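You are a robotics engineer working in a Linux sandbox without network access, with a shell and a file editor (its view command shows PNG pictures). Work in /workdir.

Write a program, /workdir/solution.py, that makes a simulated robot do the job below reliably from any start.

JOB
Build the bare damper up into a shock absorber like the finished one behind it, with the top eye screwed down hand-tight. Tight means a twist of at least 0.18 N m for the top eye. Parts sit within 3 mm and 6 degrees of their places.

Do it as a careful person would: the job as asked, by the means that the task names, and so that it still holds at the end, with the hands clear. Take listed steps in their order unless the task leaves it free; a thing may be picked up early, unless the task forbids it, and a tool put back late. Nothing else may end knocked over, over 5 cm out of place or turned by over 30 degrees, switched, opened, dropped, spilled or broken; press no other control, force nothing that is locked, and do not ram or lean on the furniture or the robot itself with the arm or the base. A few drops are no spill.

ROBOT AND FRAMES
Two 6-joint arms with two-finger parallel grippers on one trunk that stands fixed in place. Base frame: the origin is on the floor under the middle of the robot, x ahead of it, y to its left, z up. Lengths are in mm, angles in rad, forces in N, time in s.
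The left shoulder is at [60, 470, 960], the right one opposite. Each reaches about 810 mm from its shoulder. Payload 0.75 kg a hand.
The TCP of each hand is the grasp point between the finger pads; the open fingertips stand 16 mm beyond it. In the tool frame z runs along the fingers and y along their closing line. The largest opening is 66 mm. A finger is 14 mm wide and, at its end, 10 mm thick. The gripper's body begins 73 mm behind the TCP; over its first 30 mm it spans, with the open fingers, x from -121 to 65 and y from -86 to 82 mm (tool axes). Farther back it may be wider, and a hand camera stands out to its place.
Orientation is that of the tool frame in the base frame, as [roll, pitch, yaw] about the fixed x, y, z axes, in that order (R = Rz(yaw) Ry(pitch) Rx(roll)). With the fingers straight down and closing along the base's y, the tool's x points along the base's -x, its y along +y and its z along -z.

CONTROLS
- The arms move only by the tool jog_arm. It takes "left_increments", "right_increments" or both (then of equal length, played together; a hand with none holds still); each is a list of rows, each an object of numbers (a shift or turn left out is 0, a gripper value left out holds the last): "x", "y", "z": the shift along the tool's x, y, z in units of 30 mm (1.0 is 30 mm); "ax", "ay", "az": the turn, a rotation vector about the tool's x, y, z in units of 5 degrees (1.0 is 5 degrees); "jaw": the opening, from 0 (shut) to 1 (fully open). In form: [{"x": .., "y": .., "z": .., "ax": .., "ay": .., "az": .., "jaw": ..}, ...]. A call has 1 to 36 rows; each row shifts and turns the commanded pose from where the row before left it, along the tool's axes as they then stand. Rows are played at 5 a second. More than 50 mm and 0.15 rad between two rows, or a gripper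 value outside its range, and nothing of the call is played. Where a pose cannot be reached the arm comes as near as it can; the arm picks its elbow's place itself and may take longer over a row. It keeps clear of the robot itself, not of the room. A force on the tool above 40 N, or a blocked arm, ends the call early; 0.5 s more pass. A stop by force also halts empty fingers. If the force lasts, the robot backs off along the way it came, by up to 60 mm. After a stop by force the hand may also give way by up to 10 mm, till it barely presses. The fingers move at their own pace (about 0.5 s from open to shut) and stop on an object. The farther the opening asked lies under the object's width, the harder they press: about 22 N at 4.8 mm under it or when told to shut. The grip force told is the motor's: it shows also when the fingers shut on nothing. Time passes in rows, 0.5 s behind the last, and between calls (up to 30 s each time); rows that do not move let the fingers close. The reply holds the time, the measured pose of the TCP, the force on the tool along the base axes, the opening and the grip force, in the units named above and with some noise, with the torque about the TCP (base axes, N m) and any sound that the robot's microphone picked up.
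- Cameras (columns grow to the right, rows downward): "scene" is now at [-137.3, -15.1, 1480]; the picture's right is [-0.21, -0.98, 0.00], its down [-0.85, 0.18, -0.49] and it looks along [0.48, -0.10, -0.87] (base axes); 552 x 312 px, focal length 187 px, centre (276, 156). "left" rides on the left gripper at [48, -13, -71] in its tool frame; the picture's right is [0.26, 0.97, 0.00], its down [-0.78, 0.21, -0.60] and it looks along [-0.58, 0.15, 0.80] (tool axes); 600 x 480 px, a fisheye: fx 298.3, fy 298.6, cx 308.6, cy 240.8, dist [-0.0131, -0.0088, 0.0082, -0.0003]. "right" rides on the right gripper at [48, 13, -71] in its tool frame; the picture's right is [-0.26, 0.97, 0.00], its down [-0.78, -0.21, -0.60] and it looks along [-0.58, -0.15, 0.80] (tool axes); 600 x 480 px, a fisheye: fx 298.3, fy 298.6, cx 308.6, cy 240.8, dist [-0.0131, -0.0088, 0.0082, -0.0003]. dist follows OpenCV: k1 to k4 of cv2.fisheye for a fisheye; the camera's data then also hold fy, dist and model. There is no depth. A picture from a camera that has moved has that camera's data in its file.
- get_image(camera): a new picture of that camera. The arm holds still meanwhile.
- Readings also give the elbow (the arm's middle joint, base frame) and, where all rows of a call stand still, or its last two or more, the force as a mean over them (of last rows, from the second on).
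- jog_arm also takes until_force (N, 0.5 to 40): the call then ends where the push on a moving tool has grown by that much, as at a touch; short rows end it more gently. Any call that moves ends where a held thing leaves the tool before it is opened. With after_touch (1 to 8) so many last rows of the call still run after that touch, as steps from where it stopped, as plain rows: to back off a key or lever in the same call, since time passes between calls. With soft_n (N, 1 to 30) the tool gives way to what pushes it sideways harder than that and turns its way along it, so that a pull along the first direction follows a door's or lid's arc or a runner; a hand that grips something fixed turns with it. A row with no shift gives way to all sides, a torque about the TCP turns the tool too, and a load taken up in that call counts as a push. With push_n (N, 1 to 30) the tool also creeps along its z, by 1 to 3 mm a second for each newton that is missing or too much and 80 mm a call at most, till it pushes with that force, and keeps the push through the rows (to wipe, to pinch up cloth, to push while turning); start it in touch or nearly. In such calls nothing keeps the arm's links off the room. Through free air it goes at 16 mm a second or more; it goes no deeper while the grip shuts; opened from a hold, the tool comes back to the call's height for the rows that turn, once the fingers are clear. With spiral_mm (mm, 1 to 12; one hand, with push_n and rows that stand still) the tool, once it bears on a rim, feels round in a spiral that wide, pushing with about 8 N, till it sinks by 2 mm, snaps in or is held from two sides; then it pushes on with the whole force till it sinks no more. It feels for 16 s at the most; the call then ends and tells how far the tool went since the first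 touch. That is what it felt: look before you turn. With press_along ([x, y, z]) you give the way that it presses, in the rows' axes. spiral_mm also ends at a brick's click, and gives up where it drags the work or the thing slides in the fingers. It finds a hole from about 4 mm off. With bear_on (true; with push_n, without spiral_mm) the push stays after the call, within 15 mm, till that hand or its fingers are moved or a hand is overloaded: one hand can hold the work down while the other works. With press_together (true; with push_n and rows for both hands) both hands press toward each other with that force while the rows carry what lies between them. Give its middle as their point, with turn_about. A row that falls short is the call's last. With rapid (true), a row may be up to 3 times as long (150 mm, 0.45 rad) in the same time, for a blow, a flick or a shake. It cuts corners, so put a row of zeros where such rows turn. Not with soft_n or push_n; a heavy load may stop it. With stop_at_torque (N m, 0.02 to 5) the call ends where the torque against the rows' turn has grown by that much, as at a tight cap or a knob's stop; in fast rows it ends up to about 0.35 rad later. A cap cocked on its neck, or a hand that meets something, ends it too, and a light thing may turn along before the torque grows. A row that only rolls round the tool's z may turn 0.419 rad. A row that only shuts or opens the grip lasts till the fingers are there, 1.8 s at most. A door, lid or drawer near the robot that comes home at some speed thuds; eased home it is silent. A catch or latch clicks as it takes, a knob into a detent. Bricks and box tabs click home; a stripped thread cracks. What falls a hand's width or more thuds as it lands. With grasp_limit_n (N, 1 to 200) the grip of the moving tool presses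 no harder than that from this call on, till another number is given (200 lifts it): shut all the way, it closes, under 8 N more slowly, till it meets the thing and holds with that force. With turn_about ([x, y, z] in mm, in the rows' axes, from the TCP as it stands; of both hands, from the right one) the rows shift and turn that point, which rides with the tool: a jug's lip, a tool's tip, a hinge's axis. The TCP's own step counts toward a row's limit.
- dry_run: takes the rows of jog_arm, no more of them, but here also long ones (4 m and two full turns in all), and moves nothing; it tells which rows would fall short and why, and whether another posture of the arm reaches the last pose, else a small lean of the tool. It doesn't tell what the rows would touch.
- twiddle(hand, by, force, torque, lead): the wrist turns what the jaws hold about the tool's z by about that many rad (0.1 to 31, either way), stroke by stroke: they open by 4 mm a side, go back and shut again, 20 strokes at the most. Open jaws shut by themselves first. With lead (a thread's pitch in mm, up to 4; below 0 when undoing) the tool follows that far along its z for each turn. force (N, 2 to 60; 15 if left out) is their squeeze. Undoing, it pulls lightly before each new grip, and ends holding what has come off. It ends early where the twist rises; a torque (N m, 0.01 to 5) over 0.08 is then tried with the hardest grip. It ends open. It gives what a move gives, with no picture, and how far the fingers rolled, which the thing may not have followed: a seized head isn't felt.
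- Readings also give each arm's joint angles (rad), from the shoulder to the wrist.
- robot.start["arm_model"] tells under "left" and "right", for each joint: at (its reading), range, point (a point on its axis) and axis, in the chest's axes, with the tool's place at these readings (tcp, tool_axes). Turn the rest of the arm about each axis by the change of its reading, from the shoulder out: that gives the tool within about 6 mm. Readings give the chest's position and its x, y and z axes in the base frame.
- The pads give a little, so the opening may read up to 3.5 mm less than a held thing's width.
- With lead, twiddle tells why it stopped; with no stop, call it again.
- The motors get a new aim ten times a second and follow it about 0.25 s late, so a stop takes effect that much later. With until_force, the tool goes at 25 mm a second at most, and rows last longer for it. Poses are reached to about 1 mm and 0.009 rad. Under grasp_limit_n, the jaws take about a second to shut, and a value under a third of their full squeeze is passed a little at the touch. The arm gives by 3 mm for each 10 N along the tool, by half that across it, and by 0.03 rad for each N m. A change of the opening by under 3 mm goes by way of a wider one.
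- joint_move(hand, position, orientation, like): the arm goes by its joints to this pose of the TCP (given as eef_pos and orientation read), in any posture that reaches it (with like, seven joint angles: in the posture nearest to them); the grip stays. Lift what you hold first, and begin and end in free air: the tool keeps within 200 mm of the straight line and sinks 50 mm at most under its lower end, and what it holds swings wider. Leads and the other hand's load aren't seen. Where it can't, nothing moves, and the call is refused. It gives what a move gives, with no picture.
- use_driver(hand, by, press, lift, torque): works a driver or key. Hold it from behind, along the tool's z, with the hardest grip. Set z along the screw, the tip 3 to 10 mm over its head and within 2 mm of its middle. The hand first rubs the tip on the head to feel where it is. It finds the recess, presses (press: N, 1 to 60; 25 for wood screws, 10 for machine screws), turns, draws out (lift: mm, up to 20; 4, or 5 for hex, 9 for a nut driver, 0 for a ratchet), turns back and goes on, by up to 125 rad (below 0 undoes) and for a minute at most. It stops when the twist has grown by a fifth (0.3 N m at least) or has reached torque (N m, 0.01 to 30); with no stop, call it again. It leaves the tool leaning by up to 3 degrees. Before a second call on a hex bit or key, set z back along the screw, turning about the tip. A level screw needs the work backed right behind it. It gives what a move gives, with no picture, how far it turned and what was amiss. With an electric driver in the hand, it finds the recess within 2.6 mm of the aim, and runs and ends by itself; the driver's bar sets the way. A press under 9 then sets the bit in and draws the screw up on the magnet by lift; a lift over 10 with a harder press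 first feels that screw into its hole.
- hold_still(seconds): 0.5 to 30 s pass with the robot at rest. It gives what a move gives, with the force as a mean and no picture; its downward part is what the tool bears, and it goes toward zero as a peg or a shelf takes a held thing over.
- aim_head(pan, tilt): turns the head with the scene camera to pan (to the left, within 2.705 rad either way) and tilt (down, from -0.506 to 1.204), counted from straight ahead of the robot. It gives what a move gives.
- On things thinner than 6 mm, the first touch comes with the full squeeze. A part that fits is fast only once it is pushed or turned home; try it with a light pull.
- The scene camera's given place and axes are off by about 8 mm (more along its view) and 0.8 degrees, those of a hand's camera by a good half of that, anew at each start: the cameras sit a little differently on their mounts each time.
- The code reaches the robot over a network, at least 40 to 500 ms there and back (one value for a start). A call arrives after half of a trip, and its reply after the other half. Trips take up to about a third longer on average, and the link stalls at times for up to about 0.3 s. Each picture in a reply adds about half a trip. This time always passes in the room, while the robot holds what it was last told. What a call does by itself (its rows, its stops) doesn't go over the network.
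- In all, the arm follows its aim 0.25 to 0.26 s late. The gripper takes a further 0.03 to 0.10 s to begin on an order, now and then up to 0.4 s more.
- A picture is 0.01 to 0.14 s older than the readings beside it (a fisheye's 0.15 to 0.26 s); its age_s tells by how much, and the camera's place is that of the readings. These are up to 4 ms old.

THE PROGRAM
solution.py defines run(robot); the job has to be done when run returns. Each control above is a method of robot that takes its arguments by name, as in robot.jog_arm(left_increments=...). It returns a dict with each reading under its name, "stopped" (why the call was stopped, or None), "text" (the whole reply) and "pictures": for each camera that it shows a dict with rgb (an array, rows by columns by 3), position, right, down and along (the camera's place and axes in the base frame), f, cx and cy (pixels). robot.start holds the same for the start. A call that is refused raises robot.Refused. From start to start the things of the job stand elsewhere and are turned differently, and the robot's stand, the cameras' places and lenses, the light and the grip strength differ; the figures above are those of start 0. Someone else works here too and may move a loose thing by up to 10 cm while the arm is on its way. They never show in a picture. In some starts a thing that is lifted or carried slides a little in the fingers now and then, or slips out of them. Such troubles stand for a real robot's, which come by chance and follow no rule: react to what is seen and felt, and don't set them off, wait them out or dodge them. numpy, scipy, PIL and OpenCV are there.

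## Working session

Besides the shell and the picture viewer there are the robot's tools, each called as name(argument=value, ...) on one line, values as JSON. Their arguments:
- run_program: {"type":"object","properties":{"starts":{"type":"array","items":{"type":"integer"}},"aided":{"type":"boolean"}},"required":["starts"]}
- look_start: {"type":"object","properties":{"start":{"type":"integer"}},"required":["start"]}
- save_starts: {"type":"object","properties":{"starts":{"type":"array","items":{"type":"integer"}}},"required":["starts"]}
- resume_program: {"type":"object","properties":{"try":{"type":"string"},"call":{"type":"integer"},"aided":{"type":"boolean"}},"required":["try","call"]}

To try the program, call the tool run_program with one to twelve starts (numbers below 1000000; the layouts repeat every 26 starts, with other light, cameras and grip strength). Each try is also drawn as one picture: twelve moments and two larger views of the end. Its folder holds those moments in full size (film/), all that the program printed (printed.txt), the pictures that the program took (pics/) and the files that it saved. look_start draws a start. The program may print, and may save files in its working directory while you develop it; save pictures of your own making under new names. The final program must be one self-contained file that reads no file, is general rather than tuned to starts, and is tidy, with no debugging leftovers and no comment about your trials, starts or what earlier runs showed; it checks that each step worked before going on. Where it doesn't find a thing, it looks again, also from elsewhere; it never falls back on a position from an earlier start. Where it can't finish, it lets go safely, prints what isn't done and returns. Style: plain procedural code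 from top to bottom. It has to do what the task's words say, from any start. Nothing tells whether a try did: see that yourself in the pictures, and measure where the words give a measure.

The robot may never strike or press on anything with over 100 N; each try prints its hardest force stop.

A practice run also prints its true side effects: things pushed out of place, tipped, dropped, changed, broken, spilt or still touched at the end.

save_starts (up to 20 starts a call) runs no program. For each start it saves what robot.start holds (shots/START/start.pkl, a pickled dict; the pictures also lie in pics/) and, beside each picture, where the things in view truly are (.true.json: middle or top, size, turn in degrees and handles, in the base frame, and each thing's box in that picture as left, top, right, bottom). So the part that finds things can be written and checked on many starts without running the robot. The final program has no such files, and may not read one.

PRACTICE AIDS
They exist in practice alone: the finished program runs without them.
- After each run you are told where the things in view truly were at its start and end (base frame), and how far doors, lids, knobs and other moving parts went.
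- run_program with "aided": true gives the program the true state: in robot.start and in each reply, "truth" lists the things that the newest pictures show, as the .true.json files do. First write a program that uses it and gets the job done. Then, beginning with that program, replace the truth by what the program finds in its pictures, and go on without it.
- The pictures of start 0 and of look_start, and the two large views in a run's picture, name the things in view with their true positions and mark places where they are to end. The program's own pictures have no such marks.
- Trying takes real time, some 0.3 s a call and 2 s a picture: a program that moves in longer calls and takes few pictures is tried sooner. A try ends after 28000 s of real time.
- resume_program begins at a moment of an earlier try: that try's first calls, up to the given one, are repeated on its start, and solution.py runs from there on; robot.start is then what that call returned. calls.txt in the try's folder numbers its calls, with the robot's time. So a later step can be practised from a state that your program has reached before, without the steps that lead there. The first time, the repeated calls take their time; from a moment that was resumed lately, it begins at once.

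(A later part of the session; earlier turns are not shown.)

run_program(starts=[0,3,5,8,13,14], aided=true)

```text
start 0: the program ran to its end; ended at 571 s after 188 calls; force stops 0; side effects: none; picture: runs/026_start0/film.png
truly, at the start (base frame, mm): spring collar middle [508.0, -10.0, 739.0], turned -177.0 degrees; yellow bump stop middle [397.0, -9.0, 741.0], turned 54.0 degrees; red shock spring middle [327.0, 158.0, 787.0], turned -143.0 degrees; black spring cap middle [264.0, 64.0, 739.0], turned -39.0 degrees; top eye middle [473.0, 217.0, 754.0], turned -169.0 degrees
truly, at the end (base frame, mm): 
top eye recovered 288.6
the spring has left the fingers
bump stop recovered 559.8

start 3: the program ran to its end; ended at 591 s after 191 calls; force stops 0; side effects: none; picture: runs/026_start3/film.png
truly, at the start (base frame, mm): spring collar middle [477.0, -39.0, 739.0], turned 61.0 degrees; yellow bump stop middle [478.0, -204.0, 741.0], turned 121.0 degrees; red shock spring middle [433.0, -123.0, 787.0], turned -105.0 degrees; black spring cap middle [249.0, -245.0, 739.0], turned 164.0 degrees; top eye middle [345.0, 47.0, 754.0], turned -55.0 degrees
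truly, at the end (base frame, mm): spring collar middle [477.0, -39.0, 739.0], turned 61.0 degrees; yellow bump stop middle [478.0, -204.0, 741.0], turned 121.0 degrees; red shock spring middle [431.0, -122.0, 787.0], turned 2.0 degrees; black spring cap middle [249.0, -245.0, 739.0], turned 164.0 degrees; top eye middle [344.0, 47.0, 754.0], turned 146.0 degrees; silver gear shaft middle [370.0, -515.0, 777.0], turned 90.0 degrees; brown gear shaft middle [370.0, -579.0, 777.0], turned 90.0 degrees; small red-sealed bearing middle [285.0, -515.0, 742.0], turned 90.0 degrees; shaft block middle [325.0, -547.0, 742.0], turned -90.0 degrees; large red-sealed bearing middle [285.0, -579.0, 744.0], turned 90.0 degrees; medium brown gear middle [495.0, -535.0, 740.0], turned -120.0 degrees; small silver gear middle [495.0, -620.0, 740.0], turned 70.0 degrees
top eye recovered 279.1
spring recovered 584.9
bump stop not toppled

start 5: the program ran to its end; ended at 704 s after 290 calls; force stops 0; side effects: none; picture: runs/026_start5/film.png
truly, at the start (base frame, mm): spring collar middle [374.0, 224.0, 739.0], turned 176.0 degrees; yellow bump stop middle [454.0, 75.0, 741.0], turned 125.0 degrees; red shock spring middle [422.0, -107.0, 787.0], turned -147.0 degrees; black spring cap middle [290.0, -42.0, 739.0], turned -32.0 degrees; top eye middle [490.0, 189.0, 754.0], turned -83.0 degrees; silver gear shaft middle [370.0, -315.0, 777.0], turned 90.0 degrees; small red-sealed bearing middle [285.0, -315.0, 742.0], turned 90.0 degrees
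truly, at the end (base frame, mm): spring collar middle [374.0, 224.0, 739.0], turned 176.0 degrees; yellow bump stop middle [453.0, 68.0, 743.0], turned 32.0 degrees; red shock spring middle [422.0, -104.0, 787.0], turned -162.0 degrees; black spring cap middle [290.0, -42.0, 739.0], turned -32.0 degrees; top eye middle [490.0, 189.0, 754.0], turned -83.0 degrees; brown gear shaft middle [370.0, -379.0, 777.0], turned 90.0 degrees; silver gear shaft middle [370.0, -315.0, 777.0], turned 90.0 degrees; large red-sealed bearing middle [285.0, -379.0, 744.0], turned 90.0 degrees; shaft block middle [325.0, -347.0, 742.0], turned -90.0 degrees; small red-sealed bearing middle [285.0, -315.0, 742.0], turned 90.0 degrees; small silver gear middle [495.0, -420.0, 740.0], turned 70.0 degrees; medium brown gear middle [495.0, -335.0, 740.0], turned -120.0 degrees; large brown gear middle [495.0, -510.0, 740.0], turned -52.0 degrees; long gear tray middle [495.0, -555.0, 735.0], turned -90.0 degrees; large silver gear middle [495.0, -595.0, 740.0], turned -137.0 degrees
top eye not toppled
spring recovered 252.4
bump stop FAILED the fingers do not get hold of the bump stop

start 8: the program ran to its end; ended at 511 s after 169 calls; force stops 2, the hardest at 40 N; side effects: none; picture: runs/026_start8/film.png
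truly, at the start (base frame, mm): spring collar middle [421.0, -83.0, 739.0], turned 145.0 degrees; yellow bump stop middle [360.0, 71.0, 741.0], turned 0.0 degrees; red shock spring middle [435.0, 95.0, 787.0], turned -55.0 degrees; black spring cap middle [287.0, -174.0, 739.0], turned -135.0 degrees; top eye middle [353.0, 135.0, 754.0], turned -24.0 degrees; silver gear shaft middle [370.0, -415.0, 777.0], turned 90.0 degrees; small red-sealed bearing middle [285.0, -415.0, 742.0], turned 90.0 degrees
truly, at the end (base frame, mm): spring collar middle [421.0, -83.0, 739.0], turned 145.0 degrees; yellow bump stop middle [359.0, 72.0, 741.0], turned 18.0 degrees; red shock spring middle [443.0, 93.0, 755.0], turned 92.0 degrees; black spring cap middle [287.0, -174.0, 739.0], turned -135.0 degrees; top eye middle [354.0, 139.0, 754.0], turned 132.0 degrees; silver gear shaft middle [370.0, -415.0, 777.0], turned 90.0 degrees; brown gear shaft middle [370.0, -479.0, 777.0], turned 90.0 degrees; small red-sealed bearing middle [285.0, -415.0, 742.0], turned 90.0 degrees; large red-sealed bearing middle [285.0, -479.0, 744.0], turned 90.0 degrees; shaft block middle [325.0, -447.0, 742.0], turned -90.0 degrees; medium brown gear middle [495.0, -435.0, 740.0], turned -120.0 degrees; small silver gear middle [495.0, -520.0, 740.0], turned 70.0 degrees; large brown gear middle [495.0, -610.0, 740.0], turned -52.0 degrees
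top eye recovered 226.7
the spring has left the fingers
bump stop recovered 498.4

start 13: the program ran to its end; ended at 170 s after 49 calls; force stops 0; side effects: none; picture: runs/026_start13/film.png
truly, at the start (base frame, mm): spring collar middle [303.0, 128.0, 739.0], turned 25.0 degrees; yellow bump stop middle [246.0, 62.0, 741.0], turned -54.0 degrees; red shock spring middle [478.0, 170.0, 787.0], turned 155.0 degrees; black spring cap middle [349.0, 203.0, 739.0], turned -97.0 degrees; top eye middle [455.0, -71.0, 754.0], turned 56.0 degrees
truly, at the end (base frame, mm): spring collar middle [303.0, 128.0, 739.0], turned 25.0 degrees; yellow bump stop middle [248.0, 70.0, 743.0], turned 31.0 degrees; red shock spring middle [466.0, 266.0, 787.0], turned 154.0 degrees; black spring cap middle [349.0, 203.0, 739.0], turned -97.0 degrees; top eye middle [455.0, -71.0, 754.0], turned 56.0 degrees
top eye not toppled
spring not toppled
bump stop FAILED the bump stop has fallen over where no hand gets at it

start 14: the program ran to its end; ended at 163 s after 48 calls; force stops 0; side effects: none; picture: runs/026_start14/film.png
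truly, at the start (base frame, mm): spring collar middle [493.0, -60.0, 739.0], turned -154.0 degrees; yellow bump stop middle [556.0, 10.0, 741.0], turned 42.0 degrees; red shock spring middle [476.0, 44.0, 787.0], turned -171.0 degrees; black spring cap middle [322.0, 72.0, 739.0], turned -45.0 degrees; top eye middle [283.0, -175.0, 754.0], turned 168.0 degrees; silver gear shaft middle [370.0, -415.0, 777.0], turned 90.0 degrees; small red-sealed bearing middle [285.0, -415.0, 742.0], turned 90.0 degrees
truly, at the end (base frame, mm): spring collar middle [493.0, -60.0, 739.0], turned -154.0 degrees; yellow bump stop middle [555.0, 9.0, 743.0], turned -154.0 degrees; red shock spring middle [491.0, 169.0, 755.0], turned 105.0 degrees; black spring cap middle [322.0, 72.0, 739.0], turned -45.0 degrees; top eye middle [283.0, -175.0, 754.0], turned 168.0 degrees; silver gear shaft middle [370.0, -415.0, 777.0], turned 90.0 degrees; brown gear shaft middle [370.0, -479.0, 777.0], turned 90.0 degrees; small red-sealed bearing middle [285.0, -415.0, 742.0], turned 90.0 degrees; large red-sealed bearing middle [285.0, -479.0, 744.0], turned 90.0 degrees; shaft block middle [325.0, -447.0, 742.0], turned -90.0 degrees; medium brown gear middle [495.0, -435.0, 740.0], turned -120.0 degrees; small silver gear middle [495.0, -520.0, 740.0], turned 70.0 degrees
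top eye not toppled
spring not toppled
bump stop FAILED the bump stop has fallen over where no hand gets at it
```

```bash
cd /workdir; for s in 0 3; do echo "######## $s"; sed -n '/checkpoint top eye/,$p' runs/026_start$s/log.txt | grep -v -E "route|damper|picture" | sed -E 's/ +/ /g; s/np.True_/T/' | cut -c1-150 | head -110; done
```

```text
######## 0
 79.3 checkpoint top eye call 24
 79.3 === topple top eye 1.83 left
105.1 truth [('eye', [473.0, 217.0, 754.0], -169.0, 0)]
105.1 close look top eye [ 1.74 -4.97 0.24 0. 0. 0.78] 0.73
109.0 truth [('eye', [473.0, 217.0, 754.0], -169.0, 0)]
109.0 close look top eye [-0.01 0.91 0.61 0. 0. 0.17] 0.66
116.0 gripped top eye 30.10 22.10
128.8 truth [('eye', [483.0, 204.0, 783.0], 12.0, 90)]
128.8 in hand top eye [-0.28 -0.03 -0.61 1.05 0.72 0.22] [32.47 0.28 29.45] 0.69 30.10
146.3 truth [('eye', [480.0, 202.0, 741.0], 12.0, 91)]
146.3 candidate top eye False [488.13 205.93 729.5 ] 142.87 1.06 0.57
146.3 candidate top eye True [496.3 199.55 730.17] -84.77 1.00 0.80
146.3 === turn top eye 0.50 left
151.9 truth [('eye', [480.0, 202.0, 741.0], 12.0, 91)]
151.9 close look top eye [-0.78 -1.47 1.39 0. 0. -0.19] 0.72
155.6 truth [('eye', [480.0, 202.0, 741.0], 12.0, 91)]
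155.6 close look top eye [-1.12 -0.07 0.39 0. 0. 0.53] 0.68
162.0 gripped top eye 29.90 21.90
170.0 truth [('eye', [481.0, 213.0, 782.0], -171.0, 90)]
170.0 in hand top eye [-0.16 -0.41 0.48 1.06 0.31 0.18] [-29.5 0.08 7.67] 0.68 29.90
177.1 === recover top eye
184.1 truth [('eye', [478.0, 216.0, 741.0], -167.0, 91)]
184.1 candidate top eye False [488.86 202.98 729.58] -11.77 1.02 0.61
184.1 candidate top eye True [497.19 197.07 729.81] 95.77 1.01 0.79
184.1 === stand up top eye inf right 0.25 left [-0.05 0.52 -0.85] -0.52 [ 0.91 1.43 0.19 0.49 1.17 -1. ]
191.3 truth [('eye', [478.0, 216.0, 741.0], -167.0, 91)]
191.3 close look top eye [ 2.16 0.99 -0.32 0. 0. -0.17] 0.75
195.7 truth [('eye', [478.0, 216.0, 741.0], -167.0, 91)]
195.7 close look top eye [ 0.21 0.53 -0.25 0. 0. 1.55] 0.69
201.9 gripped top eye 29.80 21.70
206.9 truth [('eye', [480.0, 223.0, 782.0], 143.0, 91)]
206.9 in hand top eye [ 0.07 1.51 -0.3 2.09 -0.57 -1.27] [30.86 18.69 7.96] 0.59 29.80
213.8 === stand up top eye 12.71 left 0.27 left [ 0.4 0.45 -0.8 ] -0.61 [-0.8 0.88 1.39 0.75 1.16 -2.05]
225.9 truth [('eye', [479.0, 224.0, 741.0], 144.0, 91)]
225.9 close look top eye [-3.02 -1.51 0.05 0. -0. -0.93] 0.74
229.7 truth [('eye', [479.0, 224.0, 741.0], 144.0, 91)]
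229.7 close look top eye [-0.77 0.43 -0.06 0. 0. 0.02] 0.69
236.4 gripped top eye 30.20 22.20
249.7 truth [('eye', [472.0, 212.0, 790.0], -161.0, 3)]
249.7 in hand top eye [-1.08 -0.86 -3.75 1.78 1.47 0.55] [-24.13 0.98 32.92] 0.66 30.10
256.6 === plan top eye 0.15 left 0.00 12.00
266.1 truth [('eye', [472.0, 216.0, 754.0], -161.0, 0)]
266.1 close look top eye [-0.91 -1.93 -1.16 0. -0. 0.17] 0.73
270.6 truth [('eye', [472.0, 216.0, 754.0], -161.0, 0)]
270.6 close look top eye [-0.48 0.09 0.71 0. 0. 0.06] 0.74
277.0 gripped top eye 20.70 21.70
277.0 truth [('eye', [472.0, 216.0, 754.0], -161.0, 0)]
277.0 in hand top eye [-1.15 -0.21 1.27 0.03 0.01 -0.03] [ 0.48 -0.2 31.31] 0.62 20.70
282.0 truth [('eye', [478.0, 213.0, 793.0], 151.0, 1)]
282.0 in hand top eye [ 0.3 0.19 -0.71 0. -0.28 0.51] [ 0.17 -0.02 32.02] 0.57 20.70
288.6 checkpoint spring call 96
288.6 === topple spring 7.45 left
299.8 truth [('spring', [327.0, 158.0, 787.0], -143.0, 0)]
299.8 close look spring [-2.08 -0.89 -0.13 0. 0. 15.72] 0.64
303.8 truth [('spring', [327.0, 158.0, 787.0], -143.0, 0)]
303.8 close look spring [ 0.27 -0.55 -0.34 0. 0. -7.71] 0.58
310.8 gripped spring 48.20 22.30
324.1 truth [('spring', [333.0, 154.0, 791.0], -46.0, 89)]
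324.1 in hand spring [ 1.94 1.16 -0.24 0.31 0.27 -0.46] [50.44 0.12 41.11] 0.71 48.10
330.6 === recover spring
338.3 truth [('spring', [326.0, 157.0, 754.0], -47.0, 90)]
338.3 candidate spring True [341.24 167.96 730.53] 35.29 1.77 0.59
338.3 candidate spring True [337.8 165.33 730.72] 35.28 1.77 0.72
338.3 candidate spring True [351.49 164.07 730.82] 46.80 1.77 0.25
338.3 candidate spring True [344.72 170.26 730.79] 35.27 1.77 0.58
338.3 candidate spring True [313.78 147.95 728.62] 35.21 1.68 0.41
338.3 candidate spring True [331.98 135.52 732.2 ] 59.23 1.68 0.17
338.3 candidate spring True [321.69 152.13 729.61] 34.82 1.68 0.46
338.3 candidate spring True [317.35 150.22 729. ] 35.04 1.68 0.46
338.3 === stand up spring 7.50 left 9.04 left [ 0.49 0.35 -0.8 ] -0.61 [-1.15 0.71 1.71 0.75 1.11 -2.24]
351.4 truth [('spring', [326.0, 157.0, 754.0], -47.0, 90)]
351.4 close look spring [0.14 1.88 0.62 0. 0. 0.48] 0.70
355.1 truth [('spring', [326.0, 157.0, 754.0], -47.0, 90)]
355.1 close look spring [-0.67 0.08 -0.15 0. 0. 0.06] 0.62
361.9 gripped spring 48.20 22.30
365.1 jog left {} stopped in row 11 (left hand): the held thing left the tool; the commanded pose is now the measured one {}
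365.1 checkpoint bump stop call 120
365.1 === topple bump stop 6.45 right
385.1 truth [('stop', [397.0, -9.0, 741.0], 54.0, 0)]
385.1 close look bump stop [-1. 0.43 0.18 0. 0. -3.43] 0.82
385.1 close look collar [-0.13 0.7 -1.95 0. 0. 0.41] 0.80
388.8 truth [('stop', [397.0, -9.0, 741.0], 54.0, 0)]
388.8 close look bump stop [-0.65 0.32 0.19 0. 0. -3.53] 0.79
394.8 gripped bump stop 24.80 21.40
402.9 truth [('stop', [396.0, -8.0, 785.0], 13.0, 90)]
402.9 in hand bump stop [ 0.51 0.16 -0.18 0.08 1.42 -0.01] [-5.24 -0.1 16.8 ] 0.72 24.80
418.6 truth [('stop', [404.0, -7.0, 743.0], 13.0, 90)]
418.6 candidate bump stop False [391.56 -8.65 729.82] -0.35 1.00 0.55
418.6 candidate bump stop True [394.06 -9.81 730.02] -83.89 1.00 0.80
418.6 === turn bump stop inf right
418.6 === recover bump stop
422.5 truth [('stop', [404.0, -7.0, 743.0], 13.0, 90)]
422.5 candidate bump stop False [391.76 -8.4 729.69] -0.75 1.00 0.53
422.5 candidate bump stop True [394.19 -9.72 729.94] -83.37 1.00 0.79
433.6 truth [('stop', [404.0, -7.0, 743.0], 13.0, 90)]
433.6 candidate spring True [345.87 145.75 730.02] 37.45 1.67 0.62
433.6 candidate spring True [343.09 142.62 728.86] 37.66 1.67 0.70
433.6 candidate spring True [339.45 140.39 729.12] 37.80 1.67 0.57
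433.6 candidate spring True [339.61 149.11 726.58] 13.55 1.67 0.14
433.6 === stand up bump stop inf right 5.03 right [ 0.06 -0.52 -0.85] -0.52 [ 1.05 1.43 0.19 -0.35 1.9 2.32]
451.6 truth [('stop', [404.0, -7.0, 743.0], 13.0, 90)]
451.6 close look bump stop [-1.41 -0.68 1.35 0. 0. -0.95] 0.74
455.8 truth [('stop', [404.0, -7.0, 743.0], 13.0, 90)]
455.8 close look bump stop [-0.05 0.11 0.92 0. 0. 1.21] 0.73
461.6 gripped bump stop 24.80 21.80
468.4 truth [('stop', [399.0, -8.0, 786.0], 109.0, 90)]
468.4 in hand bump stop [-0.05 -1.67 -1.01 -1.27 0.1 0. ] [-9.77 -0.01 12.98] 0.62 24.80
475.2 === stand up bump stop 6.54 right 1.18 right [ 0.7 0.15 -0.7 ] -0.72 [ 1.12 0.82 1.61 -1.41 0.54 2.03]
489.0 truth [('stop', [397.0, -10.0, 743.0], 109.0, 90)]
489.0 close look collar [-0.49 0.47 -1.06 0. 0. -0.41] 0.73
######## 3
 78.3 checkpoint top eye call 24
 78.3 === topple top eye 2.29 left
107.9 truth [('eye', [345.0, 47.0, 754.0], -55.0, 0)]
107.9 close look top eye [-1.99 -3.84 1.01 0. 0. -0.65] 0.70
111.1 truth [('eye', [345.0, 47.0, 754.0], -55.0, 0)]
111.1 close look top eye [ 0.12 0.24 0.98 0. 0. -0.13] 0.56
116.9 gripped top eye 29.90 21.90
124.6 truth [('eye', [349.0, 50.0, 780.0], -52.0, 89)]
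124.6 in hand top eye [-0.12 -0.81 -0.13 -1.44 -0.05 1.43] [29.53 0.12 27.68] 0.62 29.90
138.9 truth [('eye', [347.0, 50.0, 741.0], -52.0, 91)]
138.9 candidate top eye False [339.61 75.45 730.29] 113.03 1.07 0.46
138.9 candidate top eye True [344.2 64.29 729.79] 35.95 0.96 0.71
138.9 candidate top eye True [242.52 130.51 729.83] 64.25 0.85 0.31
138.9 candidate top eye False [459.73 -2.83 730.23] 29.81 0.82 0.47
138.9 candidate top eye False [221.51 134.98 729.99] 104.14 0.71 0.42
138.9 candidate top eye False [291.69 -9.36 730.1 ] 135.29 0.70 0.06
138.9 === turn top eye 0.29 left
145.5 truth [('eye', [347.0, 50.0, 741.0], -52.0, 91)]
145.5 close look top eye [-1.18 -0.21 -0.68 0. 0. 1.05] 0.67
149.3 truth [('eye', [347.0, 50.0, 741.0], -52.0, 91)]
149.3 close look top eye [ 0.44 -1.04 2.69 0. 0. 0.25] 0.66
154.8 gripped top eye 30.00 22.20
161.0 truth [('eye', [331.0, 46.0, 780.0], 54.0, 90)]
161.0 in hand top eye [ 0.24 -0.49 -0.57 -0.1 -0.29 1.33] [37.26 0.23 11.41] 0.56 30.00
168.1 === recover top eye
172.4 truth [('eye', [333.0, 49.0, 741.0], 55.0, 91)]
172.4 candidate top eye False [332.13 78.29 730.04] 129.69 1.02 0.53
172.4 candidate top eye True [344.04 63.32 729.27] 144.00 0.97 0.71
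172.4 candidate top eye True [241.97 131.01 730.11] 127.78 0.86 0.34
172.4 candidate top eye False [459.09 -3.98 730.22] 55.87 0.80 0.48
172.4 candidate top eye False [219.03 133.29 729.95] 111.98 0.71 0.41
172.4 candidate top eye False [289.13 -10.73 729.98] -0.16 0.70 0.06
172.4 === stand up top eye inf right 0.10 left [-0.42 0.31 -0.85] -0.52 [ 0.89 1.18 0.72 0.58 1.31 -1.79]
178.4 truth [('eye', [333.0, 49.0, 741.0], 55.0, 91)]
178.4 close look top eye [-0.16 0.62 0.45 0. 0. -0.48] 0.67
181.6 truth [('eye', [333.0, 49.0, 741.0], 55.0, 91)]
181.6 close look top eye [-0.39 -0.38 1.12 0. 0. -1.02] 0.63
187.1 gripped top eye 29.90 21.80
191.4 truth [('eye', [339.0, 52.0, 782.0], 22.0, 90)]
191.4 in hand top eye [-0.09 -0.47 -1.28 -0.29 -0.02 0.35] [35.66 -0.01 8.71] 0.50 29.90
198.1 === stand up top eye 3.58 right 0.08 left [-0.22 0.68 -0.7 ] -0.72 [ 0.85 0.93 1.38 1.18 0.73 -1.9 ]
217.8 truth [('eye', [336.0, 54.0, 741.0], 22.0, 91)]
217.8 close look top eye [-2.1 4.35 -0.41 -0. 0. 1.97] 0.75
221.8 truth [('eye', [336.0, 54.0, 741.0], 22.0, 91)]
221.8 close look top eye [-0.29 -1.01 1.18 0. 0. -0.36] 0.66
227.2 gripped top eye 29.80 21.50
237.7 truth [('eye', [349.0, 51.0, 795.0], 133.0, 3)]
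237.7 in hand top eye [ 0.45 -0.66 -3.5 1.56 -0.01 0.57] [-17.52 -0.53 36.43] 0.65 29.80
244.3 === plan top eye 0.54 right 12.00 42.00
257.2 truth [('eye', [345.0, 46.0, 754.0], 133.0, 0)]
257.2 close look top eye [-1.6 -2.24 -0.91 0. -0. -0.26] 0.59
261.1 truth [('eye', [345.0, 46.0, 754.0], 133.0, 0)]
261.1 close look top eye [-0.02 1.19 1.47 0. 0. -0.6 ] 0.55
261.1 candidate top eye False [345.85 62.81 730.63] 131.18 1.00 0.55
261.1 candidate top eye True [346.97 64.64 728.75] 57.06 0.94 0.24
261.1 candidate top eye False [325.69 103.93 730.32] 3.99 0.63 0.05
261.1 candidate top eye False [357.18 104.49 728.75] 142.55 0.61 0.19
261.1 candidate top eye True [366.83 82.19 729.31] 81.61 0.50 0.19
268.3 gripped top eye 29.90 22.00
268.3 truth [('eye', [346.0, 45.0, 754.0], 131.0, 0)]
268.3 in hand top eye [-0.11 0.17 -0.32 1.08 0.32 -1.24] [ 8.65 -0.11 35.66] 0.61 29.90
272.5 truth [('eye', [343.0, 49.0, 796.0], 146.0, 2)]
272.5 in hand top eye [ 0.13 -0.1 -0.26 0.24 -0.33 -0.19] [ 8.61 0.02 35.94] 0.57 29.90
279.1 checkpoint spring call 95
279.1 === topple spring 1.79 right
292.8 truth [('spring', [433.0, -123.0, 787.0], -105.0, 0)]
292.8 close look spring [ 2.94 -0.88 -0.96 0. 0. 1.12] 0.72
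296.7 truth [('spring', [433.0, -123.0, 787.0], -105.0, 0)]
296.7 close look spring [-0.43 0.03 0.69 0. 0. -0.7 ] 0.65
303.2 gripped spring 48.60 21.90
316.5 truth [('spring', [438.0, -122.0, 792.0], 55.0, 90)]
316.5 in hand spring [-0.41 -0.4 0.1 -0.06 -0.45 7.45] [52.12 0.25 39.39] 0.69 48.60
322.3 === recover spring
331.1 truth [('spring', [439.0, -117.0, 754.0], 55.0, 90)]
331.1 candidate spring True [438.85 -99.79 730.1 ] -36.68 1.50 0.64
331.1 candidate spring True [435.18 -97.21 729.48] -36.54 1.50 0.56
331.1 candidate spring True [431.47 -95.46 731.43] -36.37 1.50 0.55
331.1 candidate spring True [ 441.63 -102.39 730.11] -36.98 1.50 0.67
331.1 candidate spring True [ 466.11 -119.86 730.59] -37.17 1.20 0.39
331.1 candidate spring True [ 462.56 -117.5 730.16] -36.93 1.20 0.43
331.1 candidate spring True [ 459.1 -114.99 730.49] -36.92 1.20 0.45
331.1 candidate spring True [ 467.65 -107.11 731.8 ] -14.82 1.20 0.16
331.1 === stand up spring inf right 0.47 right [ 0.42 -0.31 -0.85] -0.52 [ 0.95 0.85 1.35 -0.63 1.03 1.97]
341.0 truth [('spring', [439.0, -117.0, 754.0], 55.0, 90)]
341.0 close look spring [ 0.09 -1.31 0.67 0. 0. 0.86] 0.68
344.8 truth [('spring', [439.0, -117.0, 754.0], 55.0, 90)]
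344.8 close look spring [-0.61 0.52 1.01 0. 0. 0.05] 0.65
350.9 gripped spring 48.30 22.40
357.6 truth [('spring', [446.0, -118.0, 792.0], -161.0, 90)]
357.6 in hand spring [-0.38 0.14 0.9 0.05 -0.08 25.82] [-52.97 0.03 7.54] 0.64 48.30
365.6 === stand up spring 1.86 right 0.35 right [-0.16 0.5 -0.85] 0.52 [0.53 0.8 1.49 0.74 0.87 1.31]
381.0 truth [('spring', [406.0, -135.0, 755.0], -161.0, 90)]
381.0 close look spring [10.13 0.19 -0.66 -0. -0. 10.77] 0.03
381.0 candidate spring True [ 406.46 -120.77 730.36] -72.41 1.53 0.69
381.0 candidate spring True [ 405.2 -116.87 730. ] -72.34 1.53 0.54
381.0 candidate spring True [ 409.1 -128.93 730.33] -72.30 1.53 0.53
381.0 candidate spring True [ 407.63 -124.9 730. ] -72.30 1.53 0.55
391.2 truth [('spring', [406.0, -135.0, 755.0], -161.0, 90)]
391.2 candidate spring True [ 407.08 -118.77 730.66] -72.13 1.68 0.68
391.2 candidate spring True [ 405.94 -114.46 729.06] -72.10 1.68 0.61
391.2 candidate spring True [ 404.5 -111. 731.13] -72.10 1.68 0.55
391.2 candidate spring True [ 408.37 -122.7 730.45] -72.00 1.68 0.56
391.2 === stand up spring inf right 10.71 right [ 0.16 -0.5 -0.85] -0.52 [ 0.95 0.94 1.17 -0.43 1.37 2.38]
400.9 truth [('spring', [406.0, -135.0, 755.0], -161.0, 90)]
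400.9 close look spring [ 2.33 0.01 2.1 0. 0. -0.43] 0.66
404.1 truth [('spring', [406.0, -135.0, 755.0], -161.0, 90)]
404.1 close look spring [-0.27 -0.88 -0.72 0. 0. 0.2 ] 0.55
404.1 candidate spring True [ 391.16 -159.62 730.02] 71.94 1.85 0.11
404.1 candidate spring True [ 385.93 -159.97 729.39] 10.51 1.85 0.08
404.1 candidate spring True [ 388.94 -151.77 727.85] 65.68 1.85 0.08
```

```bash
cd /workdir; f(){ sed -n "/$2/,\$p" runs/026_start$1/log.txt | grep -v -E "damper|picture" | sed -E 's/ +/ /g; s/np.True_/T/' | cut -c1-150 | head -$3; }; echo "#### 14"; f 14 "checkpoint top eye" 40; echo "#### 8"; f 8 "checkpoint spring" 70 | grep -v candidate;  echo "#### 5"; f 5 "checkpoint bump" 60 | grep -v route
```

```text
#### 14
 75.1 checkpoint top eye call 24
 75.1 === topple top eye inf right
 75.1 checkpoint spring call 24
 75.1 === topple spring 1.48 left
 75.1 route right 875 93.02
 95.2 route left 875 33.19
104.4 truth [('spring', [431.0, 121.0, 787.0], -171.0, 0)]
104.4 close look spring [ -0.23 0.04 0. 0. 0. -45.01] 0.00
104.4 close look collar [-1.67 -4.04 2.1 0. 0. -1.65] 0.76
104.4 checkpoint bump stop call 28
104.4 === topple bump stop 7.62 left
104.4 route left 875 57.04
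117.3 truth [('stop', [556.0, 10.0, 741.0], 42.0, 0)]
117.3 close look bump stop [ 2.06 -2.81 2.43 0. 0. -0.02] 0.78
120.8 truth [('stop', [556.0, 10.0, 741.0], 42.0, 0)]
120.8 close look bump stop [-0.23 1.17 1.28 0. 0. -1.49] 0.78
125.7 gripped bump stop 24.50 28.00
125.7 route left 875 64.22
136.1 truth [('stop', [555.0, 9.0, 781.0], -155.0, 90)]
136.1 in hand bump stop [-0.26 -0.27 -1.1 0.32 2.25 0.02] [-5.37 0.33 17.25] 0.62 24.50
142.9 === recover bump stop
142.9 route left 875 108.27
151.7 truth [('stop', [555.0, 9.0, 743.0], -154.0, 90)]
151.7 candidate bump stop False [564.9 15.38 729.78] -1.32 0.99 0.54
151.7 candidate bump stop True [564.46 16.74 729.57] -60.72 0.99 0.73
151.7 route left 875 129.31
155.7 truth [('stop', [555.0, 9.0, 743.0], -154.0, 90)]
155.7 candidate spring True [487.15 171.47 730.32] 20.36 1.69 0.63
155.7 candidate spring True [483.16 170.05 730.21] 20.43 1.69 0.53
155.7 candidate spring True [495.31 174.46 729.31] 20.39 1.69 0.52
155.7 candidate spring True [491.34 172.95 728.92] 20.43 1.69 0.58
155.7 === stand up bump stop inf right inf right [ 0.26 -0.46 -0.85] -0.52 [ 0.89 1.43 0.19 -0.47 1.79 1.98]
155.7 route left 875 120.10
#### 8
226.7 checkpoint spring call 71
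226.7 === topple spring 1.44 left
226.7 route left 925 44.27
235.4 truth [('spring', [435.0, 95.0, 787.0], -55.0, 0)]
235.4 close look spring [ 0.44 -3.84 0.97 0. 0. 92.45] 0.53
235.4 close look bump stop [-2.97 -1.62 0.64 0. 0. 1.57] 0.72
242.3 truth [('spring', [435.0, 95.0, 787.0], -55.0, 0)]
242.3 close look spring [ 0.22 0.73 -0.36 -0. -0. -98.97] 0.57
242.3 close look bump stop [-2.66 -1.27 1.34 0. 0. 0.01] 0.77
249.1 gripped spring 48.10 32.90
249.1 route left 950 42.60
258.7 truth [('spring', [438.0, 93.0, 791.0], -30.0, 89)]
258.7 in hand spring [-0.59 0.19 -0.57 -0.5 0.29 -8.23] [-37.2 -0.61 51.84] 0.47 48.10
266.0 route left 875 81.43
274.0 truth [('spring', [439.0, 92.0, 755.0], -30.0, 90)]
274.0 === turn spring 0.31 left
274.0 route left 875 57.00
280.5 truth [('spring', [439.0, 92.0, 755.0], -30.0, 90)]
280.5 close look top eye [-0.76 -0.48 -2.63 0. 0. 0.62] 0.54
280.5 close look spring [-0.51 1.61 0.38 0. 0. -0.08] 0.62
284.8 truth [('spring', [439.0, 92.0, 755.0], -30.0, 90)]
284.8 close look spring [-0.11 0.86 0.22 0. 0. -0. ] 0.57
291.8 gripped spring 47.80 33.00
291.8 route left 875 56.92
298.3 truth [('spring', [440.0, 87.0, 794.0], 88.0, 91)]
298.3 in hand spring [ -0.25 0.74 -0.67 0.21 -0.02 -16.13] [61.8 0.21 9.19] 0.59 47.80
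306.8 === recover spring
306.8 route left 875 86.17
313.8 truth [('spring', [440.0, 89.0, 754.0], 90.0, 90)]
313.8 === stand up spring 1.70 left 0.24 left [ 0.52 -0.01 -0.85] 0.52 [-0.95 0.76 1.57 0.8 0.63 1.58]
313.8 route left 875 60.05
325.7 truth [('spring', [440.0, 89.0, 754.0], 90.0, 90)]
325.7 close look spring [-2.72 -0.08 0.1 0. 0. -0.44] 0.64
329.6 truth [('spring', [440.0, 89.0, 754.0], 90.0, 90)]
329.6 close look spring [ 0.22 0.72 0.31 0. 0. -0.02] 0.63
336.2 gripped spring 47.90 33.10
336.2 route left 900 35.20
339.6 jog left {} stopped in row 13 (left hand): the held thing left the tool; the commanded pose is now the measured one {}
339.6 checkpoint bump stop call 108
339.6 === topple bump stop 10.06 left
339.6 route left 925 32.41
351.9 truth [('stop', [360.0, 71.0, 741.0], 0.0, 0)]
351.9 close look bump stop [-1.77 0.67 1.7 0. 0. -0.03] 0.73
351.9 close look top eye [ 0.05 -1.16 -1.72 -0. 0. -0.33] 0.49
355.4 truth [('stop', [360.0, 71.0, 741.0], 0.0, 0)]
#### 5
252.4 checkpoint bump stop call 79
252.4 === topple bump stop 9.70 left
268.7 truth [('stop', [454.0, 75.0, 741.0], 125.0, 0)]
268.7 close look bump stop [0.51 1.53 0.61 0. 0. 0.06] 0.78
272.0 truth [('stop', [454.0, 75.0, 741.0], 125.0, 0)]
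272.0 close look bump stop [ 0.42 0.08 1.01 0. 0. -5.4 ] 0.72
277.2 gripped bump stop 24.60 22.80
288.5 truth [('stop', [457.0, 72.0, 783.0], 8.0, 90)]
288.5 in hand bump stop [-0.15 0.03 -0.39 -1.08 -0.17 -0.01] [12.39 -0.16 17. ] 0.69 24.60
294.9 === recover bump stop
305.7 truth [('stop', [455.0, 70.0, 743.0], 9.0, 90)]
305.7 candidate bump stop False [455.46 55.64 729.89] -2.08 0.87 0.54
305.7 candidate bump stop True [456.71 57.79 729.98] -84.03 0.87 0.78
305.7 === stand up bump stop 8.65 left 0.45 left [ 0.07 -0.71 -0.7 ] 0.72 [-0.59 0.82 1.64 -1.43 0.57 -1.02]
313.4 truth [('stop', [455.0, 70.0, 743.0], 9.0, 90)]
313.4 close look bump stop [-2.17 -0.48 1.2 0. 0. -0.02] 0.72
317.3 truth [('stop', [455.0, 70.0, 743.0], 9.0, 90)]
317.3 close look bump stop [ 0.01 0.35 0.71 0. 0. -0.21] 0.66
322.4 gripped bump stop 24.90 22.80
327.3 truth [('stop', [461.0, 67.0, 786.0], 35.0, 91)]
327.3 in hand bump stop [ 0. -0.49 -0.11 -0.25 0.51 0.08] [-4.72 0.07 14.72] 0.67 24.90
333.5 === stand up bump stop inf right 0.27 left [ 0.26 -0.45 -0.85] -0.52 [ 1.07 1.43 0.18 -0.44 1.79 2.01]
338.0 truth [('stop', [457.0, 68.0, 743.0], 32.0, 90)]
338.0 close look bump stop [ 1.63 -0.34 1.76 -0. -0. -1. ] 0.74
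341.8 truth [('stop', [457.0, 68.0, 743.0], 32.0, 90)]
341.8 close look bump stop [-0.35 -0.1 0.05 0. 0. 0.88] 0.67
348.2 gripped bump stop 25.00 23.20
351.7 truth [('stop', [460.0, 67.0, 788.0], 35.0, 91)]
351.7 in hand bump stop [ 0.02 -0.29 -0.68 0.06 0.17 0.14] [-5.19 0.12 15.26] 0.67 25.00
357.9 === stand up bump stop inf right 0.27 left [ 0.26 -0.45 -0.85] -0.52 [ 1.07 1.43 0.18 -0.44 1.79 2.01]
362.2 truth [('stop', [455.0, 68.0, 743.0], 32.0, 90)]
362.2 close look bump stop [ 0.06 -1.08 1.57 -0. -0. -0.82] 0.73
366.1 truth [('stop', [455.0, 68.0, 743.0], 32.0, 90)]
366.1 close look bump stop [-0.63 0.6 -0.51 0. 0. -0.77] 0.68
371.4 gripped bump stop 25.00 23.80
374.9 truth [('stop', [460.0, 65.0, 787.0], 37.0, 91)]
374.9 in hand bump stop [-0.1 0.39 -0.97 0.03 0.19 0.04] [-10.15 0.12 11.29] 0.67 25.00
381.0 === stand up bump stop inf right 0.27 left [ 0.26 -0.45 -0.85] -0.52 [ 1.07 1.43 0.18 -0.44 1.79 2.01]
385.3 truth [('stop', [458.0, 71.0, 743.0], 33.0, 90)]
385.3 close look bump stop [-0.35 3.43 1.57 0. -0. 0.07] 0.72
389.1 truth [('stop', [458.0, 71.0, 743.0], 33.0, 90)]
389.1 close look bump stop [-0.06 0.05 -0.42 0. 0. -1.14] 0.69
394.8 gripped bump stop 25.00 23.00
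398.6 truth [('stop', [463.0, 68.0, 784.0], 42.0, 95)]
398.6 in hand bump stop [-0.01 -2.13 -1.23 -0.16 0.32 0.05] [-8.56 0.05 15.33] 0.68 25.00
404.6 === stand up bump stop inf right 0.27 left [ 0.26 -0.45 -0.85] -0.52 [ 1.07 1.43 0.18 -0.44 1.79 2.01]
408.9 truth [('stop', [457.0, 67.0, 743.0], 32.0, 90)]
```

View /workdir/runs/026_start14/film.png

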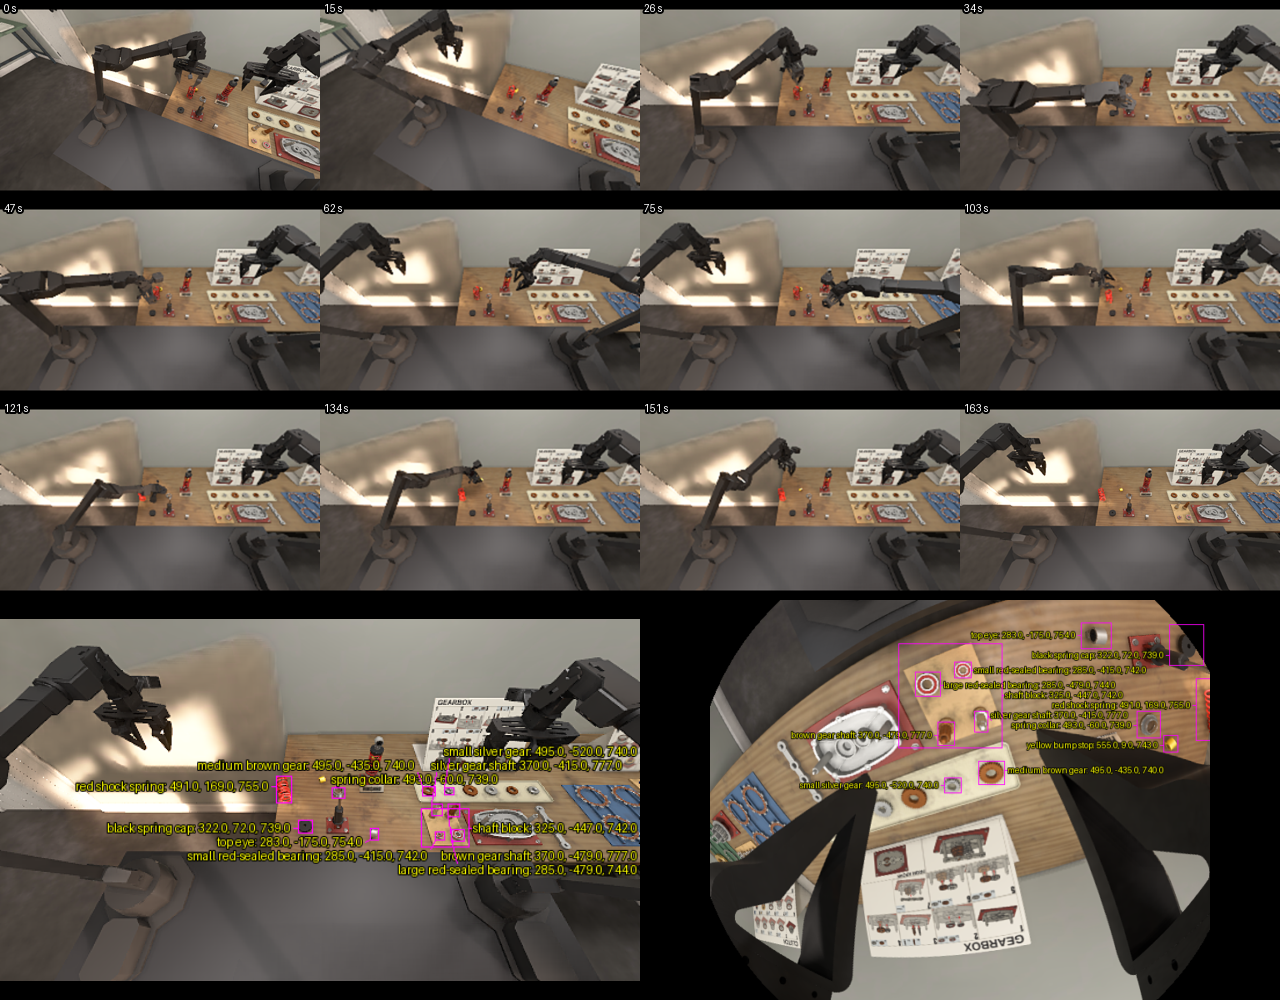

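```bash
cd /workdir; grep -n "jog" runs/026_start8/log.txt | cut -c1-260; sed -n "/checkpoint bump/,\$p" runs/026_start8/log.txt | grep -v -E "damper|picture|candidate" | sed -E 's/ +/ /g; s/np.True_/T/' | cut -c1-150 | head -70; grep -n -i "force\|stop" runs/026_start8/calls.txt | cut -c1-200 | head
```

```text
197:339.6   jog left {} stopped in row 13 (left hand): the held thing left the tool; the commanded pose is now the measured one {}
213:375.0   jog left {} stopped in row 8 (left hand): the force on the tool passed its limit at 40 N (the readings are from after the stop); the commanded pose is now the measured one {'stops so far': '1, the hardest at 40 N'}
214:378.9   jog left {} stopped in row 16 (left hand): the force on the tool passed its limit at 40 N (the readings are from after the stop); the commanded pose is now the measured one {'stops so far': '2, the hardest at 40 N'}
339.6 checkpoint bump stop call 108
339.6 === topple bump stop 10.06 left
339.6 route left 925 32.41
351.9 truth [('stop', [360.0, 71.0, 741.0], 0.0, 0)]
351.9 close look bump stop [-1.77 0.67 1.7 0. 0. -0.03] 0.73
351.9 close look top eye [ 0.05 -1.16 -1.72 -0. 0. -0.33] 0.49
355.4 truth [('stop', [360.0, 71.0, 741.0], 0.0, 0)]
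355.4 close look bump stop [-0.76 0.57 -0.4 0. 0. 0.59] 0.68
361.6 gripped bump stop 25.00 33.20
361.6 route left 950 41.64
372.3 truth [('stop', [363.0, 69.0, 786.0], 116.0, 90)]
372.3 in hand bump stop [-1.18 -0.56 0.16 -0.14 0.31 0. ] [12.82 -0.17 16.09] 0.64 25.00
375.0 jog left {} stopped in row 8 (left hand): the force on the tool passed its limit at 40 N (the readings are from after the stop); the commanded p
378.9 jog left {} stopped in row 16 (left hand): the force on the tool passed its limit at 40 N (the readings are from after the stop); the commanded 
381.1 === recover bump stop
381.1 route left 925 34.70
389.4 truth [('stop', [363.0, 66.0, 743.0], 117.0, 90)]
389.4 route left 875 120.53
394.4 truth [('stop', [363.0, 66.0, 743.0], 117.0, 90)]
394.4 === stand up bump stop inf right 8.52 left [ 0.46 0.25 -0.85] -0.52 [ 1.15 0.96 1.17 -0.55 0.66 1. ]
394.4 route left 875 33.58
404.6 truth [('stop', [363.0, 66.0, 743.0], 117.0, 90)]
404.6 close look bump stop [-1.15 0.42 2.39 0. 0. -2.16] 0.68
408.2 truth [('stop', [363.0, 66.0, 743.0], 117.0, 90)]
408.2 close look bump stop [-0.48 0.03 0.3 0. 0. 0.71] 0.66
414.9 gripped bump stop 24.70 33.20
414.9 route left 875 31.77
418.5 truth [('stop', [362.0, 65.0, 784.0], 117.0, 90)]
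418.5 in hand bump stop [-0.31 -1.19 -0.27 -0.97 0.1 -0.02] [-5.56 0.06 16.25] 0.64 24.70
426.1 === stand up bump stop 9.09 left 7.76 left [ 0.55 0.25 -0.8 ] 0.61 [-1.19 0.86 1.46 0.78 1.03 1.05]
426.1 route left 925 38.67
437.6 truth [('stop', [359.0, 73.0, 743.0], 115.0, 90)]
437.6 close look spring [-0.34 0.29 1.02 0. 0. 0.16] 0.68
437.6 close look bump stop [-0.13 1.03 2.24 0. 0. -0.13] 0.77
441.5 truth [('stop', [359.0, 73.0, 743.0], 115.0, 90)]
441.5 close look top eye [-0.43 -1.64 -2.16 -0. 0. -0.25] 0.52
441.5 close look bump stop [0.04 0.5 0.38 0. 0. 0.78] 0.72
448.4 gripped bump stop 24.70 33.00
448.4 route left 925 31.09
459.4 truth [('stop', [362.0, 74.0, 779.0], 9.0, 1)]
459.4 in hand bump stop [ 0.13 -2.49 -1.34 3.36 -0.1 0.03] [11.9 0.01 17.84] 0.78 24.70
467.4 === plan bump stop 4.43 left 22.00 24.00
467.4 route left 950 42.38
474.7 truth [('stop', [359.0, 70.0, 741.0], 9.0, 0)]
474.7 close look bump stop [-1.94 0.67 0.86 0. 0. -2.69] 0.71
479.0 truth [('stop', [359.0, 70.0, 741.0], 9.0, 0)]
479.0 close look bump stop [ 0.51 0.47 -0.4 0. 0. 2.23] 0.66
484.8 gripped bump stop 24.80 33.70
484.8 truth [('stop', [360.0, 69.0, 741.0], 10.0, 0)]
484.8 in hand bump stop [ 0.1 0.34 0.19 -1.12 0.09 0. ] [ 8.37 0.14 21.29] 0.58 24.80
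484.8 route left 900 38.46
489.5 truth [('stop', [359.0, 64.0, 785.0], 17.0, 2)]
489.5 in hand bump stop [ 0.12 -0.52 -0.39 -0.41 0.02 -0.01] [ 8.01 0.2 21.85] 0.57 24.60
498.4 route left 875 31.61
```

```bash
cd /workdir; for r in runs/025_*; do python3 - $r <<'E'
import re,sys
t=open(sys.argv[1]+'/log.txt').read()
out=[]
for name in ("collar","bump stop","spring","cap","top eye"):
    seg=t.split('checkpoint '+name)[1].split('checkpoint')[0]
    p=re.findall(r'=== plan .*? ([\d.]+) (left|right) ([\d.]+)',seg); w=re.findall(r'gripped .*? ([\d.]+) ',seg)
    out.append('%s c%s %s t%d w%s aims%d wig%d felt%d'%(name[:6],p[-1][0],p[-1][1][0],float(p[-1][2]),w[-1][:2],seg.count('aimed'),seg.count('wiggled'),seg.count('felt')))
print(sys.argv[1][9:].ljust(8),' | '.join(out))
E
done
```

```text
start0   collar c1.77 r t32 w50 aims2 wig1 felt0 | bump s c1.08 l t12 w24 aims1 wig1 felt0 | spring c0.49 l t0 w48 aims0 wig0 felt0 | cap c0.11 l t0 w49 aims2 wig3 felt2 | top ey c0.13 l t0 w20 aims1 wig2 felt0
start11  collar c0.77 l t12 w50 aims1 wig1 felt0 | bump s c0.08 l t0 w25 aims1 wig1 felt0 | spring c1.61 l t32 w48 aims0 wig0 felt0 | cap c2.10 l t12 w50 aims2 wig1 felt0 | top ey c0.18 l t0 w29 aims3 wig1 felt0
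start12  collar c0.84 r t22 w50 aims2 wig1 felt0 | bump s c0.05 r t0 w25 aims2 wig1 felt0 | spring c4.48 r t40 w48 aims0 wig0 felt0 | cap c0.06 r t0 w49 aims1 wig1 felt0 | top ey c2.08 r t32 w20 aims3 wig1 felt0
start13  collar c1.06 l t12 w49 aims1 wig1 felt0 | bump s c0.87 l t12 w24 aims1 wig1 felt0 | spring c0.70 l t12 w48 aims0 wig0 felt0 | cap c0.70 l t0 w50 aims1 wig1 felt0 | top ey c2.67 r t22 w20 aims4 wig4 felt0
start14  collar c1.02 r t12 w50 aims1 wig1 felt0 | bump s c5.74 r t40 w24 aims2 wig1 felt0 | spring c1.65 r t32 w48 aims0 wig0 felt0 | cap c1.05 r t12 w50 aims1 wig1 felt0 | top ey c0.20 r t0 w20 aims2 wig1 felt0
start15  collar c0.04 r t0 w49 aims1 wig1 felt0 | bump s c1.95 r t0 w24 aims1 wig1 felt0 | spring c0.84 r t22 w48 aims0 wig0 felt0 | cap c0.40 r t0 w50 aims2 wig1 felt0 | top ey c0.10 r t0 w20 aims1 wig2 felt0
start17  collar c6.89 r t12 w50 aims1 wig1 felt0 | bump s c0.50 r t12 w24 aims4 wig1 felt0 | spring c0.50 r t12 w48 aims0 wig0 felt0 | cap c0.15 r t0 w50 aims3 wig1 felt0 | top ey c0.32 r t0 w30 aims2 wig1 felt0
start2   collar c1.62 l t0 w50 aims1 wig1 felt0 | bump s c1.18 r t22 w24 aims1 wig1 felt1 | spring c0.80 l t0 w48 aims0 wig0 felt0 | cap c1.49 r t22 w49 aims1 wig1 felt0 | top ey c0.06 l t0 w21 aims1 wig1 felt0
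start3   collar c2.04 r t12 w49 aims1 wig1 felt0 | bump s c0.36 r t0 w24 aims1 wig1 felt0 | spring c0.03 r t0 w48 aims0 wig0 felt0 | cap c0.94 r t12 w50 aims2 wig1 felt0 | top ey c0.60 r t12 w29 aims1 wig1 felt0
start5   collar c0.31 l t0 w50 aims1 wig1 felt0 | bump s c0.44 l t12 w25 aims2 wig1 felt0 | spring c1.53 r t22 w48 aims0 wig0 felt0 | cap c1.04 l t0 w50 aims1 wig1 felt0 | top ey c0.03 l t0 w30 aims0 wig0 felt0
start6   collar c4.54 r t22 w49 aims5 wig2 felt3 | bump s c1.99 r t32 w24 aims2 wig1 felt0 | spring c2.61 l t40 w48 aims0 wig0 felt0 | cap c0.86 r t12 w49 aims1 wig1 felt0 | top ey c2.18 r t32 w29 aims2 wig1 felt0
start8   collar c0.24 r t0 w49 aims1 wig1 felt0 | bump s c1.32 r t22 w24 aims2 wig1 felt0 | spring c1.39 l t22 w48 aims0 wig0 felt0 | cap c0.37 r t0 w49 aims2 wig1 felt0 | top ey c1.59 l t22 w30 aims1 wig2 felt0
```

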